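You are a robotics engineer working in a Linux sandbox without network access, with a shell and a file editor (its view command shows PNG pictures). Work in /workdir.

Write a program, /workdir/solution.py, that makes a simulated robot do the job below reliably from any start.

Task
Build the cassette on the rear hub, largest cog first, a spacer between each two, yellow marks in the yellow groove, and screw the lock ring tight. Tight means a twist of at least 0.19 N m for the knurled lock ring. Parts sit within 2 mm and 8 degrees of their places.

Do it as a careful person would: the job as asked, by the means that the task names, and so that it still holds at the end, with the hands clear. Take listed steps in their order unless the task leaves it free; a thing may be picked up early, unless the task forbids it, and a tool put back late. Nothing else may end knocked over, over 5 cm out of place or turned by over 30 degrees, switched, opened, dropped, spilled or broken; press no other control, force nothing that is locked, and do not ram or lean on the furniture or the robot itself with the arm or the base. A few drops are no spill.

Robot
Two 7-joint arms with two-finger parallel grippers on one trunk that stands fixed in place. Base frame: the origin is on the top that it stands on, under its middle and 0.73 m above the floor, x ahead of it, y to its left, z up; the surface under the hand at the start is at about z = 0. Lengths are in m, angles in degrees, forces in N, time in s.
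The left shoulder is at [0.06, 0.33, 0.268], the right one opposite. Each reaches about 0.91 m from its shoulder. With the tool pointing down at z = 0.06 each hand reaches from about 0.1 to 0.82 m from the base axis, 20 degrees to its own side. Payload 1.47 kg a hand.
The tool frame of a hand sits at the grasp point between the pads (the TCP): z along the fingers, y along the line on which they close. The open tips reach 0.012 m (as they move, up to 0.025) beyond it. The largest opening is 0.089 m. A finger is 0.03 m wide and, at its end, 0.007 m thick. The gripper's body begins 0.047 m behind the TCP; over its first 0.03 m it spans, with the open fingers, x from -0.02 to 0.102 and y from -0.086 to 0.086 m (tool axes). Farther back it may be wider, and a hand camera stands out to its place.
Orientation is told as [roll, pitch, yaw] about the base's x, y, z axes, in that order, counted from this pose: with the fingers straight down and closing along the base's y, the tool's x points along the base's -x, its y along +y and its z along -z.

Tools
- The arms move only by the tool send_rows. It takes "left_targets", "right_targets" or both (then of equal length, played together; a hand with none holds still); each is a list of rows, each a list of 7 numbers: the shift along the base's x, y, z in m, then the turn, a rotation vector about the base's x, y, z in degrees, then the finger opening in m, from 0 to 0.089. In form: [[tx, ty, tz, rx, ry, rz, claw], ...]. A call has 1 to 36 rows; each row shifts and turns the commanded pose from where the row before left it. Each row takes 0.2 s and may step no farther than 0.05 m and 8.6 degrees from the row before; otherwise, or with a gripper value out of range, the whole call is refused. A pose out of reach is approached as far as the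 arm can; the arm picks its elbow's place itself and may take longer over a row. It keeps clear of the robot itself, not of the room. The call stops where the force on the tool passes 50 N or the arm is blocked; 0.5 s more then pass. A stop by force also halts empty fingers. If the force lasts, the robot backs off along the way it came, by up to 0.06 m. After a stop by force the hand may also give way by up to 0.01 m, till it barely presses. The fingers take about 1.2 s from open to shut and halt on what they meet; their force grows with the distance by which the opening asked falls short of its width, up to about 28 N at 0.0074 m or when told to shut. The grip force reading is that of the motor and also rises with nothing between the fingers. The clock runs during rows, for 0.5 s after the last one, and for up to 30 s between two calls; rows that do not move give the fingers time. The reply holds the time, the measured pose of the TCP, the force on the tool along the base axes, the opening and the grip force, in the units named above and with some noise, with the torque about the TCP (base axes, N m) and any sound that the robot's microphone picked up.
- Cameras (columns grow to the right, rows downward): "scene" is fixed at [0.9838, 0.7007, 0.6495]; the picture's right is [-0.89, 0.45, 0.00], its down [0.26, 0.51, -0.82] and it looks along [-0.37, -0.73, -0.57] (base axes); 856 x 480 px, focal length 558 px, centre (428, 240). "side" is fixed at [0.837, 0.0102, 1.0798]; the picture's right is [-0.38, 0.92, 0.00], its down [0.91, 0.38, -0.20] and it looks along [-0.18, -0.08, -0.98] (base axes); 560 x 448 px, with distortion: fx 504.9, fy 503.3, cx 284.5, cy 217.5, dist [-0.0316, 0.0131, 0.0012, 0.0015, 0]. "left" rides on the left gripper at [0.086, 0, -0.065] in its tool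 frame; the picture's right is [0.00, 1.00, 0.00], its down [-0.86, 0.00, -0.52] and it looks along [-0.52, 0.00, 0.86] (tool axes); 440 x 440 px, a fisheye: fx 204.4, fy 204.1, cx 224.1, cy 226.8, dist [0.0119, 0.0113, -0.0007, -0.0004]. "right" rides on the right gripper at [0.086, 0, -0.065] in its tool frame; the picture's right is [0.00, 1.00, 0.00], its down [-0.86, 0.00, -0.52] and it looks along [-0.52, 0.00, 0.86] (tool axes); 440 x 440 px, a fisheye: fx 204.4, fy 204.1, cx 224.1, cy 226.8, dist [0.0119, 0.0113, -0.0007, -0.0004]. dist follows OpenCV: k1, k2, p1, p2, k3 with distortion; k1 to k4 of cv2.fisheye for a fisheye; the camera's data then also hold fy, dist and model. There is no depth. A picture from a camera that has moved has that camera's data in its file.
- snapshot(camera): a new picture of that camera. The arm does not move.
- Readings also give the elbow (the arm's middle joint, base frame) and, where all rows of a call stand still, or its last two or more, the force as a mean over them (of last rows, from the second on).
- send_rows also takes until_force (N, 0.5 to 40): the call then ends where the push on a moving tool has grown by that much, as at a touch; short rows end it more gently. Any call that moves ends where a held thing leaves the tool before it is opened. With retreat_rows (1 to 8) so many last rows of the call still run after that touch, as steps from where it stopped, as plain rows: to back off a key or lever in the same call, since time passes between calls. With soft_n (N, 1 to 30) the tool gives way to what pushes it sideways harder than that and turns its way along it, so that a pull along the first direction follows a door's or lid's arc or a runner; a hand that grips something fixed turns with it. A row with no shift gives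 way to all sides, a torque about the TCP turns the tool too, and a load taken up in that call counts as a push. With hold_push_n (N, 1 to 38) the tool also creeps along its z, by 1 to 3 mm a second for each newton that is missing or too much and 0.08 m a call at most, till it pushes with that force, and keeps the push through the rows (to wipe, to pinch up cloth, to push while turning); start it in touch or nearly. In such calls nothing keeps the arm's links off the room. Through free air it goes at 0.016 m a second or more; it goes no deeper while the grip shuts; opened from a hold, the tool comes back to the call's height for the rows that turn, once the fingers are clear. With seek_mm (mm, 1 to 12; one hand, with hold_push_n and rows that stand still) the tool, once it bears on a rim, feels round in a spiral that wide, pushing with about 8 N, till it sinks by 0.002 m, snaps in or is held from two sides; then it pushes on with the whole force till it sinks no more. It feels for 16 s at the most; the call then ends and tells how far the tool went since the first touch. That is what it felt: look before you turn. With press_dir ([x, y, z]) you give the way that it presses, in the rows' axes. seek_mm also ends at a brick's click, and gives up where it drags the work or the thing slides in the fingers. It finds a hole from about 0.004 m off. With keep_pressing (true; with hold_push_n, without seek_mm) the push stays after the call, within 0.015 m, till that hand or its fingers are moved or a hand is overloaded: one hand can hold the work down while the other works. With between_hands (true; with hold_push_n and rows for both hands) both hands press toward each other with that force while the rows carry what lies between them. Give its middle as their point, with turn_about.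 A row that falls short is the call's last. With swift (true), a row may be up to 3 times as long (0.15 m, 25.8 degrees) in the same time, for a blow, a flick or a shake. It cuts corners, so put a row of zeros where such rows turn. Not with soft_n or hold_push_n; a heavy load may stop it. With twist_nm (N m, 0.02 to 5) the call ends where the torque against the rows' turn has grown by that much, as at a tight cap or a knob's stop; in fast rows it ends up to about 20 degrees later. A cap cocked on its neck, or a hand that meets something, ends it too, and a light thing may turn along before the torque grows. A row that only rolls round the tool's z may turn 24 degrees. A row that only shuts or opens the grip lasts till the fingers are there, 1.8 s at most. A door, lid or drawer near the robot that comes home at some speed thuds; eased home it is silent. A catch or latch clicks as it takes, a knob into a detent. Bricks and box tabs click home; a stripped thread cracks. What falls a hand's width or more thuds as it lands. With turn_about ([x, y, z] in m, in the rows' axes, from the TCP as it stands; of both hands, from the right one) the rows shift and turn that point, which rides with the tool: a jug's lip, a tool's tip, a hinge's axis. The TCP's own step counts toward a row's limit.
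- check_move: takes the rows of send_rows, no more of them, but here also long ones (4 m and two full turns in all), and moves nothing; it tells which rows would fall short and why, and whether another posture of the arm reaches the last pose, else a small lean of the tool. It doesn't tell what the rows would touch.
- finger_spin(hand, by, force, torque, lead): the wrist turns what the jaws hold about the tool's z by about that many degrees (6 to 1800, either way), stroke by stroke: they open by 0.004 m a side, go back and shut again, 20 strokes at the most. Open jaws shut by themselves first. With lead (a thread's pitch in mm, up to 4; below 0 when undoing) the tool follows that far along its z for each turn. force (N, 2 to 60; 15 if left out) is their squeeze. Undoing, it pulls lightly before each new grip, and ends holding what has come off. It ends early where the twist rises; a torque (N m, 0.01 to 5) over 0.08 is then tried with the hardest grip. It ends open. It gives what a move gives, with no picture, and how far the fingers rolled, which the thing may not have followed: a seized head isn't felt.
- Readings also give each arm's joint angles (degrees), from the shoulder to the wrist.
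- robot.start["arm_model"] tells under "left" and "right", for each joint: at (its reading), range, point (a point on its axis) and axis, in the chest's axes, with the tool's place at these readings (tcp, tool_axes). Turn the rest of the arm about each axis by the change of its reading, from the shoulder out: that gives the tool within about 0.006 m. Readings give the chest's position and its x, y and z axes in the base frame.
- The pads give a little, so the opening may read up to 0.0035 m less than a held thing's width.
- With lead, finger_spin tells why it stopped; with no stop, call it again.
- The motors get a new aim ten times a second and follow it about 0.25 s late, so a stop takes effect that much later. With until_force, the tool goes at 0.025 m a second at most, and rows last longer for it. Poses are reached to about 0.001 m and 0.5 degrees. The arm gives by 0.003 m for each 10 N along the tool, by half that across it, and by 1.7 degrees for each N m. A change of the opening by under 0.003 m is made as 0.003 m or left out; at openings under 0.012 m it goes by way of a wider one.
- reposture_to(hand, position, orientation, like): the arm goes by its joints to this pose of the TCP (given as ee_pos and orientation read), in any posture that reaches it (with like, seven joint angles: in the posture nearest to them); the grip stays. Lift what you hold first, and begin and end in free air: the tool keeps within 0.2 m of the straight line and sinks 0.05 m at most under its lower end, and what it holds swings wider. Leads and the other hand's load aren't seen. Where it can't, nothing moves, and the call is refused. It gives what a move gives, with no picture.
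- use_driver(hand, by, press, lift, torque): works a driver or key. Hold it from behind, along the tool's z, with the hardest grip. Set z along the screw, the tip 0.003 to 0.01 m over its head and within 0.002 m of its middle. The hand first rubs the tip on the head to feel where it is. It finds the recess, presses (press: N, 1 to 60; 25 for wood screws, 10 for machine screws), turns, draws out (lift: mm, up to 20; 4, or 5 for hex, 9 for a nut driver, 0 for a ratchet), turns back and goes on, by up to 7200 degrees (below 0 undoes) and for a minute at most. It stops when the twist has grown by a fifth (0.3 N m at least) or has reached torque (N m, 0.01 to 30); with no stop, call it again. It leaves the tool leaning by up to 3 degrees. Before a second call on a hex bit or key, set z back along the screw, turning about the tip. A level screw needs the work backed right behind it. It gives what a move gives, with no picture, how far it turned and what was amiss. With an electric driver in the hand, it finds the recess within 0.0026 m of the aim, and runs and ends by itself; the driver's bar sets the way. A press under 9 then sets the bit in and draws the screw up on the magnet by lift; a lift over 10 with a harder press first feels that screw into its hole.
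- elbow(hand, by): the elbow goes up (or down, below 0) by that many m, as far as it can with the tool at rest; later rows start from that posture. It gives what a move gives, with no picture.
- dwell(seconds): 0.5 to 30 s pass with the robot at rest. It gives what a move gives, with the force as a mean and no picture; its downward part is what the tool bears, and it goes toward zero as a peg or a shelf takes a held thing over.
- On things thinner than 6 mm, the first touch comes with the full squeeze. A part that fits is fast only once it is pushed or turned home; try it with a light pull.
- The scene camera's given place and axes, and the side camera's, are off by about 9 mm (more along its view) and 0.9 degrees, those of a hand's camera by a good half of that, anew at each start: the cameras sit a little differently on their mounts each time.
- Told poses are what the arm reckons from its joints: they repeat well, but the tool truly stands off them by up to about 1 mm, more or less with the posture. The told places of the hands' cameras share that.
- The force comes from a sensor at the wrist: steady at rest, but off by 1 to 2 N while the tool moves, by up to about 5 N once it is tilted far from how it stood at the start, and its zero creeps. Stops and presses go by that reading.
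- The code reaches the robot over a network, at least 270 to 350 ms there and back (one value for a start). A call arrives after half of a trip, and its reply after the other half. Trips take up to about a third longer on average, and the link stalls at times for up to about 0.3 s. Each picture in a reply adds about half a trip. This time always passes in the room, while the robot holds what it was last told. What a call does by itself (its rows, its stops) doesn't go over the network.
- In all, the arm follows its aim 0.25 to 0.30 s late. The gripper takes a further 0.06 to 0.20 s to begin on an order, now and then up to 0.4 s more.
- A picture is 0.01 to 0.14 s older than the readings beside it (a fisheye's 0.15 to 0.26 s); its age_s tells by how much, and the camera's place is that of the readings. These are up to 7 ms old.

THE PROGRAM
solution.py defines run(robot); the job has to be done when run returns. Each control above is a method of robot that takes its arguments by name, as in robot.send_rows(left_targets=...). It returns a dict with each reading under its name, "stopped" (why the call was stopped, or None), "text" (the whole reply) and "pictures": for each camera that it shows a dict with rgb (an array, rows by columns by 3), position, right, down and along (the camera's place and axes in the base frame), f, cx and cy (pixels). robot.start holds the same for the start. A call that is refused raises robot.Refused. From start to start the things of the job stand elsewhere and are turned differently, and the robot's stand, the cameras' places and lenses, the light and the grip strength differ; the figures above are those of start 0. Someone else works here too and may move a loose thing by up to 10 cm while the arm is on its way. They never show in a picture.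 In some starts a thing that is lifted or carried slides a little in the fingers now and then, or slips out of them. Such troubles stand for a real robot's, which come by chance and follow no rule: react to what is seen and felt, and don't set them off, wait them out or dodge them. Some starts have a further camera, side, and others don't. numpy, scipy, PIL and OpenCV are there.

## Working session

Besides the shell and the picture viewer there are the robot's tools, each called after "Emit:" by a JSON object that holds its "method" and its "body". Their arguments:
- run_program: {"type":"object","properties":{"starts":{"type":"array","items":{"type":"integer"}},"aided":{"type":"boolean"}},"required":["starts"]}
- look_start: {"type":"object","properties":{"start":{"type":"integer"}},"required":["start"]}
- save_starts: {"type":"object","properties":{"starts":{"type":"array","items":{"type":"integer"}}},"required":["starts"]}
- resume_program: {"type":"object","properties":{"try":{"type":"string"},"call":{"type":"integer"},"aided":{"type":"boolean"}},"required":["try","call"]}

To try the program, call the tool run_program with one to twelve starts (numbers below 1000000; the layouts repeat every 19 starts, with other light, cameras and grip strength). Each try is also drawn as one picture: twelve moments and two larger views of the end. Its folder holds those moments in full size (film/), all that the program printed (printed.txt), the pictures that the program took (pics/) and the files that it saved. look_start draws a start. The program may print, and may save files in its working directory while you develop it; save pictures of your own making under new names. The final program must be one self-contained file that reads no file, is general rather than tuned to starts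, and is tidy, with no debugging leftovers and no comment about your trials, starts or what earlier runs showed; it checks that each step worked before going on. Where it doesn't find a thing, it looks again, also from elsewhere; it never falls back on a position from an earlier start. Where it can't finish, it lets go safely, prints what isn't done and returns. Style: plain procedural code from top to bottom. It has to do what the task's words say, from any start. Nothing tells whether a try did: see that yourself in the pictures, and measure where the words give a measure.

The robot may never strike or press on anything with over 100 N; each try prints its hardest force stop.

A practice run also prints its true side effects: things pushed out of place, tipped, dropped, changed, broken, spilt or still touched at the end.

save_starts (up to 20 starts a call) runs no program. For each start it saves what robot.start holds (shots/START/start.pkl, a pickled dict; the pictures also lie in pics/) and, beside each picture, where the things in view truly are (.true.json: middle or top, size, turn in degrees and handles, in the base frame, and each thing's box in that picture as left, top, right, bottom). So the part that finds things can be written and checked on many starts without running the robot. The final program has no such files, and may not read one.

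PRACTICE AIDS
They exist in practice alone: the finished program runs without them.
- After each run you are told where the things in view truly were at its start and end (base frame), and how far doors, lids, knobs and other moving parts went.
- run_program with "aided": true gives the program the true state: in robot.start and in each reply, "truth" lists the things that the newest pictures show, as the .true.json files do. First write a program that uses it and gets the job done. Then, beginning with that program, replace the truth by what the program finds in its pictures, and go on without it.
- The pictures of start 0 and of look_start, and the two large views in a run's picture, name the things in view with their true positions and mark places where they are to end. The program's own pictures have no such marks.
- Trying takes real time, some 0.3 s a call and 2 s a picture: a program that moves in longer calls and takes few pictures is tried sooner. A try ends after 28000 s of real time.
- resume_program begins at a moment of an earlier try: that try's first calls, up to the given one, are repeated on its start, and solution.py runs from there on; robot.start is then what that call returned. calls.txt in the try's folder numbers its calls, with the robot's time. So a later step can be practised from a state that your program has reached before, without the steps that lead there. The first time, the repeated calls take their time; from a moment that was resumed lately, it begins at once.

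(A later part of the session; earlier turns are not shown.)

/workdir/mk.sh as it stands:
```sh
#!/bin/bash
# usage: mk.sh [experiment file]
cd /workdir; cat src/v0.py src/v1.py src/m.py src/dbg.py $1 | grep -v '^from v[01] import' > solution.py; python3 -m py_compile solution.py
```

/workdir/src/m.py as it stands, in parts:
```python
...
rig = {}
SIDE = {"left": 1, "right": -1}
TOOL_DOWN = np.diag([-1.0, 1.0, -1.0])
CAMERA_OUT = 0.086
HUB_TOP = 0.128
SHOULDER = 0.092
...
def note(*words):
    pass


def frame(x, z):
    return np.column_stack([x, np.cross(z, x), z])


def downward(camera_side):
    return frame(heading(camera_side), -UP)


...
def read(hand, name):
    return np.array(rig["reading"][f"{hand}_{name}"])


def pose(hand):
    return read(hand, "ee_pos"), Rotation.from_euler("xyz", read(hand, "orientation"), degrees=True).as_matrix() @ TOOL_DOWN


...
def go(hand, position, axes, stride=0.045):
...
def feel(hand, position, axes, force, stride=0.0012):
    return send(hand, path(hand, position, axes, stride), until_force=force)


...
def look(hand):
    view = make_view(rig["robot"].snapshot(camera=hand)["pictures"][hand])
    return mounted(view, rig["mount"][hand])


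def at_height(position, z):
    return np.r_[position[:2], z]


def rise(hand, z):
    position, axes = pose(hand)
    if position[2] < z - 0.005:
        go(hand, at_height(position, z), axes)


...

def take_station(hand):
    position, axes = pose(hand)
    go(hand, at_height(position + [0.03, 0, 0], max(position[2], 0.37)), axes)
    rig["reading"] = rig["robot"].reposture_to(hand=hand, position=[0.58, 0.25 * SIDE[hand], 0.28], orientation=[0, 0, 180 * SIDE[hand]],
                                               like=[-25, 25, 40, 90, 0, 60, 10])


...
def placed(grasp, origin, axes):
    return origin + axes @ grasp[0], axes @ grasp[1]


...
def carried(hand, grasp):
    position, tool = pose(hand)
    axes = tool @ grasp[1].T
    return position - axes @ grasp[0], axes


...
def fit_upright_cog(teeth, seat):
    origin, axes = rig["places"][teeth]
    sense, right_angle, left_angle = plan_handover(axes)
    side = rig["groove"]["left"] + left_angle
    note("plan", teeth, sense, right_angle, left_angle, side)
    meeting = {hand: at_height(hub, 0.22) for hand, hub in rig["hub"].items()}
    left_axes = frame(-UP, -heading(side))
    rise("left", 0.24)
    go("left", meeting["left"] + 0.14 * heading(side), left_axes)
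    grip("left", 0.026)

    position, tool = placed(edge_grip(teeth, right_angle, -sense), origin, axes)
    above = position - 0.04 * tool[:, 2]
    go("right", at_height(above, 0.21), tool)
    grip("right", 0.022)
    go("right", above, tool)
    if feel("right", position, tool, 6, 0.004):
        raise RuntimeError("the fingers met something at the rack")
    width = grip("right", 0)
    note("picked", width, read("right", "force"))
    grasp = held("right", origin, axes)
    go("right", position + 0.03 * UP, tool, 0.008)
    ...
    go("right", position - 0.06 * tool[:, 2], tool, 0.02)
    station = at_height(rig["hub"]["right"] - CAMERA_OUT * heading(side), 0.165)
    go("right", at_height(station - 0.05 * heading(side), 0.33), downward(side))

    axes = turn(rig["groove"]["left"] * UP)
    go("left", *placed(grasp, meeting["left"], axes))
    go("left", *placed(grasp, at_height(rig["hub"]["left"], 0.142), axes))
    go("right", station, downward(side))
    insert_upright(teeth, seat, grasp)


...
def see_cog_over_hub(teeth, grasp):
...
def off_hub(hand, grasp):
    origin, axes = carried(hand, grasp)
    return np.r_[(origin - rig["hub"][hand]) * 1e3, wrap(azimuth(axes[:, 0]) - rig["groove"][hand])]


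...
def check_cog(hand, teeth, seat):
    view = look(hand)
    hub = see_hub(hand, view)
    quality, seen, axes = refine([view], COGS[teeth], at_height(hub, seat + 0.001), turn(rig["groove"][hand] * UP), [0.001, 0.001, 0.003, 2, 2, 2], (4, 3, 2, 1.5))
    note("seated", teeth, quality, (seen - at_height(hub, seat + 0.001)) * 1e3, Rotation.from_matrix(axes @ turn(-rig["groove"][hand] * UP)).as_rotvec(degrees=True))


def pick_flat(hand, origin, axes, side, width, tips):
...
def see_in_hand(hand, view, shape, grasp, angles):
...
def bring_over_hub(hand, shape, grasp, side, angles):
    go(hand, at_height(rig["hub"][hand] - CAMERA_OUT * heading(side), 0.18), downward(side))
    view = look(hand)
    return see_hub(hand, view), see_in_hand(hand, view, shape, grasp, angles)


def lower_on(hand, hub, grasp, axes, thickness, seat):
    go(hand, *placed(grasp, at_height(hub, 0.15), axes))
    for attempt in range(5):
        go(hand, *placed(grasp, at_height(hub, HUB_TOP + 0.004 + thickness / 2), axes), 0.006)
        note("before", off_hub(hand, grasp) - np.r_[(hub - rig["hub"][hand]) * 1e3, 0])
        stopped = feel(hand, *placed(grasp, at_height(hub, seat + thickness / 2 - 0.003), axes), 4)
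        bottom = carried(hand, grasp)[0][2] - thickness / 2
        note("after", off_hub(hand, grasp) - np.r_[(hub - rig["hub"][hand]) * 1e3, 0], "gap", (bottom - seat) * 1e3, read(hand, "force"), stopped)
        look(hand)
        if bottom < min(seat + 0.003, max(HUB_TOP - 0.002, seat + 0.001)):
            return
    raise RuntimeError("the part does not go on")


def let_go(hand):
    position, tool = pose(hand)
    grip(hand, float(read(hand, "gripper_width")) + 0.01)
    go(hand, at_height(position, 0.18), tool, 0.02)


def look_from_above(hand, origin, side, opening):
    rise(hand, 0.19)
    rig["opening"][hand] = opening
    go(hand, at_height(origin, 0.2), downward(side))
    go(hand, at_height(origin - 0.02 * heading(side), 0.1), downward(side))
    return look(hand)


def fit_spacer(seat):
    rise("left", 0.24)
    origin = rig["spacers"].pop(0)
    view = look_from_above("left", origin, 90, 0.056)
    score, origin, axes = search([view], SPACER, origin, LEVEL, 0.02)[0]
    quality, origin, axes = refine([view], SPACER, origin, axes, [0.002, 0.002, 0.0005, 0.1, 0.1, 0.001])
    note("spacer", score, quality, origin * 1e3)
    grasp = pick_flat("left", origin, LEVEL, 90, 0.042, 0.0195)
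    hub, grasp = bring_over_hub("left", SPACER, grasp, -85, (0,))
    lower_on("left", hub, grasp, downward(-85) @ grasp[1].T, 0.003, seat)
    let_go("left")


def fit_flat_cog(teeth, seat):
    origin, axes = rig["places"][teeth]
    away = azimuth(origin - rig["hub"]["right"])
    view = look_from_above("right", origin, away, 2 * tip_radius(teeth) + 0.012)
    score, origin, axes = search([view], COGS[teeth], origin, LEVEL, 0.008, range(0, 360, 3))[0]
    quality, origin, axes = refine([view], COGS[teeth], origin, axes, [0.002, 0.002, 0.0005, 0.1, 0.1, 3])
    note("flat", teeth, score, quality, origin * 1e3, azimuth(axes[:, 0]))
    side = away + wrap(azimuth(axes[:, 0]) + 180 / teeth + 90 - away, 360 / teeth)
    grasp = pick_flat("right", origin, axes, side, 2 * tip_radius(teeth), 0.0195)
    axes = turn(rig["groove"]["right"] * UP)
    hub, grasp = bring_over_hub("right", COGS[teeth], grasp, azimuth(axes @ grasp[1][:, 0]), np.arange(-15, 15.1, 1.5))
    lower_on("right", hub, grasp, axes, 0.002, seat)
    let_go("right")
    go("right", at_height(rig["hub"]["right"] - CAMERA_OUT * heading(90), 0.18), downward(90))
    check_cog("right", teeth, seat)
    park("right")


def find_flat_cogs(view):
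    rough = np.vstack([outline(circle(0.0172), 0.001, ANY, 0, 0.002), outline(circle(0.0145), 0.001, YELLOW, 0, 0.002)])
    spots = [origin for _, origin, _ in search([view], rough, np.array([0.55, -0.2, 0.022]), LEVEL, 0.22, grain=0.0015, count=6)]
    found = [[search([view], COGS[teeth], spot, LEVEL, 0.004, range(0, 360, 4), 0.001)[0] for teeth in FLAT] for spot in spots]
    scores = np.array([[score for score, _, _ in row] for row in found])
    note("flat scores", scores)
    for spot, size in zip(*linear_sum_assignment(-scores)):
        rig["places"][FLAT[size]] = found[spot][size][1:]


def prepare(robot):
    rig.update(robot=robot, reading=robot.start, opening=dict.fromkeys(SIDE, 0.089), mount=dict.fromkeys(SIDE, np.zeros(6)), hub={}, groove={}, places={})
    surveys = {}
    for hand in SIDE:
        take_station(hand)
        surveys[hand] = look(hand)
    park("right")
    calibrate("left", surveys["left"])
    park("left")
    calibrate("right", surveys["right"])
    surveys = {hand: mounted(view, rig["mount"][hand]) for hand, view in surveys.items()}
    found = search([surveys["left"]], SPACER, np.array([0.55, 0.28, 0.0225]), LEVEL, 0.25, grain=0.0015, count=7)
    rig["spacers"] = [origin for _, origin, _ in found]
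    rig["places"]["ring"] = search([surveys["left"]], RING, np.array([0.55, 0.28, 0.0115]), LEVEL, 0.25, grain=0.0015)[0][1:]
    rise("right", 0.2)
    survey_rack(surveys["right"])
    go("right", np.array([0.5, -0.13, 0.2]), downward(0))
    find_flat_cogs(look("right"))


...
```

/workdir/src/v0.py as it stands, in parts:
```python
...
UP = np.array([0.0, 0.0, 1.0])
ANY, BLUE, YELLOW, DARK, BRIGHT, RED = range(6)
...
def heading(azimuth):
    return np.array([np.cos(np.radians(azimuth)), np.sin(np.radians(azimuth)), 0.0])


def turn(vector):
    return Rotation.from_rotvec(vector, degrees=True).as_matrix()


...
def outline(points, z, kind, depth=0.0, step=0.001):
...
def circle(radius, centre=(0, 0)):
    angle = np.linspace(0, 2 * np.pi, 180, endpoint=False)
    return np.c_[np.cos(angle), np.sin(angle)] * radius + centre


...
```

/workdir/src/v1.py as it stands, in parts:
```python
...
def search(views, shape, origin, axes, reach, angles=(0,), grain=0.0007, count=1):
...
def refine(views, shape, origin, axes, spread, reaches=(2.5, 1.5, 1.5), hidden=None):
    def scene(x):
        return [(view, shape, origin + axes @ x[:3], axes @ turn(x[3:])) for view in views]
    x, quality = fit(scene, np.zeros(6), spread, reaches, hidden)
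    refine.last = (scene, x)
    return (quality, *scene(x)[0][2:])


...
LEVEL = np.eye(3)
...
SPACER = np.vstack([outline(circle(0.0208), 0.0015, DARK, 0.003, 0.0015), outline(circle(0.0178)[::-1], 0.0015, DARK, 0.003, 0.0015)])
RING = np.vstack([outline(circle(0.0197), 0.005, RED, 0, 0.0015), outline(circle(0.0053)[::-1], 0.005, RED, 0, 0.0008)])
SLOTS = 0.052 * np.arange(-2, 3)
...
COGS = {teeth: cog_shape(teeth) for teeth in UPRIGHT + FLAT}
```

```bash
cd /workdir && python3 - <<'E'
s=open('src/v1.py').read()
s=s.replace("RING = np.vstack([outline(circle(0.0197), 0.005, RED, 0, 0.0015), outline(circle(0.0053)[::-1], 0.005, RED, 0, 0.0008)])",
"RING = np.vstack([outline(circle(0.02), 0.004, RED, 0.008, 0.0015), outline(circle(0.0058)[::-1], 0.004, RED, 0, 0.0008)])")
open('src/v1.py','w').write(s)
s=open('src/m.py').read()
def rep(name,new):
    global s
    i=s.index('def '+name+'('); j=s.find('\n\n\ndef ',i)
    s=s[:i]+new.strip('\n')+(s[j:] if j>0 else '\n')
rep('park','''
def settle(hand, position):
    rig["reading"] = rig["robot"].reposture_to(hand=hand, position=list(position), orientation=[0, 0, 180], like=POSTURE)


def park(hand):
    position = np.array([0.56, 0.40 * SIDE[hand], 0.28])
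    rise(hand, 0.24)
    go(hand, position, downward(0))
    if np.abs(read(hand, "joint angles") - POSTURE).max() > 25:
        settle(hand, position)
''')
rep('take_station','''
def take_station(hand):
    position, axes = pose(hand)
    go(hand, at_height(position + [0.03, 0, 0], max(position[2], 0.37)), axes)
    settle(hand, [0.58, 0.25 * SIDE[hand], 0.28])
''')
s=s.replace("CAMERA_OUT = 0.086","POSTURE = [-20, 8, 15, 100, 0, 73, 0]\nCAMERA_OUT = 0.086")
rep('insert_upright','''
def slide_on(hand, hub, grasp, axes, thickness, release, look_again):
    def at(bottom):
        return placed(grasp, at_height(hub, bottom + thickness / 2), axes)
    for attempt in range(8):
        go(hand, *at(HUB_TOP + 0.005), 0.004)
        stopped = feel(hand, *at(max(release, HUB_TOP - 0.008)), 4)
        bottom = carried(hand, grasp)[0][2] - thickness / 2
        note("entered", attempt, off_hub(hand, grasp) - np.r_[(hub - rig["hub"][hand]) * 1e3, 0], read(hand, "force"), bool(stopped))
        if bottom < max(HUB_TOP - 0.0035, release + 0.002):
            break
        go(hand, *at(HUB_TOP + 0.008), 0.004)
        grasp = look_again(grasp)
    else:
        raise RuntimeError("the part does not go on")
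    if bottom > release + 0.001:
        stopped = feel(hand, *at(release), 8, 0.003)
        note("down", release * 1e3, off_hub(hand, grasp) - np.r_[(hub - rig["hub"][hand]) * 1e3, 0], read(hand, "force"), bool(stopped))


def insert_upright(teeth, seat, grasp):
    hub, axes = rig["hub"]["left"], turn(rig["groove"]["left"] * UP)
    grasp = see_cog_over_hub(teeth, grasp)
    slide_on("left", hub, grasp, axes, 0.002, seat + (0.009 if seat > SHOULDER else 0), lambda grasp: see_cog_over_hub(teeth, grasp))
    position, tool = pose("left")
    rig["opening"]["left"] = 0.012
    go("left", position + 0.005 * UP, tool, 0.002)
    stopped = feel("left", position + 0.005 * UP - 0.035 * tool[:, 2], tool, 10, 0.004)
    note("out", read("left", "force"), stopped)
    go("left", position + 0.03 * UP - 0.08 * tool[:, 2], tool)
    check_cog("right", teeth, seat)
    park("right")
    park("left")
''')
rep('lower_on','''
def lower_on(hand, hub, shape, grasp, axes, thickness, seat, angles):
    go(hand, *placed(grasp, at_height(hub, 0.15), axes))
    slide_on(hand, hub, grasp, axes, thickness, seat - 0.001, lambda grasp: see_in_hand(hand, look(hand), shape, grasp, angles))
''')
s=s.replace('''lower_on("left", hub, grasp, downward(-85) @ grasp[1].T, 0.003, seat)
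    let_go("left")''','''lower_on("left", hub, SPACER, grasp, downward(-85) @ grasp[1].T, 0.003, seat, (0,))
    let_go("left")
    view = look("left")
    quality, seen, axes = refine([view], SPACER, at_height(hub, seat + 0.0015), LEVEL, [0.0005, 0.0005, 0.003, 2, 2, 0.001], (4, 3, 2, 1.5))
    note("spacer seated", quality, (seen - at_height(hub, seat + 0.0015)) * 1e3, Rotation.from_matrix(axes).as_rotvec(degrees=True))''')
s=s.replace('lower_on("right", hub, grasp, axes, 0.002, seat)','lower_on("right", hub, COGS[teeth], grasp, axes, 0.002, seat, np.arange(-15, 15.1, 1.5))')
s=s.replace("np.array([0.55, 0.28, 0.0115])","np.array([0.55, 0.28, 0.010])")
s=s.replace('''def find_flat_cogs(view):''','''def fit_ring():
    origin = rig["places"]["ring"][0]
    view = look_from_above("left", origin, 90, 0.056)
    score, origin, axes = search([view], RING, origin, LEVEL, 0.12, grain=0.001)[0]
    quality, origin, axes = refine([view], RING, origin, axes, [0.002, 0.002, 0.0005, 0.1, 0.1, 0.001])
    note("ring", score, quality, origin * 1e3, (origin - rig["places"]["ring"][0]) * 1e3)
    grasp = pick_flat("left", origin, LEVEL, 90, 0.04, 0.0085)
    hub, grasp = bring_over_hub("left", RING, grasp, 0, (0,))
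    axes = downward(0) @ grasp[1].T
    go("left", *placed(grasp, at_height(hub, 0.16), axes))
    go("left", *placed(grasp, at_height(hub, 0.146), axes), 0.004)
    stopped = feel("left", *placed(grasp, at_height(hub, 0.133), axes), 5)
    note("ring set", off_hub("left", grasp), read("left", "force"), bool(stopped))
    look("left")
    for attempt in range(2):
        rig["reading"] = rig["robot"].finger_spin(hand="left", by=1500, lead=1.0, torque=0.3)
        note("spin", off_hub("left", grasp), rig["reading"]["fingers rolled"], rig["reading"]["stopped"])
        if rig["reading"]["stopped"]:
            break
    look("left")
    rig["opening"]["left"] = 0.06
    rise("left", 0.2)
    look("left")
    park("left")


def find_flat_cogs(view):''')
s=s.replace('''    left_axes = frame(-UP, -heading(side))
''','''    left_axes = frame(-UP, -heading(side))
    away = -0.08 * np.sign(origin[0] - 0.54) * np.sign(axes[0, 2]) * axes[:, 2]
    rig["opening"]["right"] = 0.022
    go("right", at_height(origin + away, 0.2) - 0.04 * heading(90), downward(90))
    view = look("right")
    score, seen, seen_axes = search([view], COGS[teeth], origin, axes, 0.01, range(-20, 21, 2), 0.001)[0]
    note("rack again", score, (seen - origin) * 1e3)
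''')
s=s.rstrip('\n')+'\n    fit_ring()\n'
open('src/m.py','w').write(s)
E
./mk.sh
```

```text
(no output)
```

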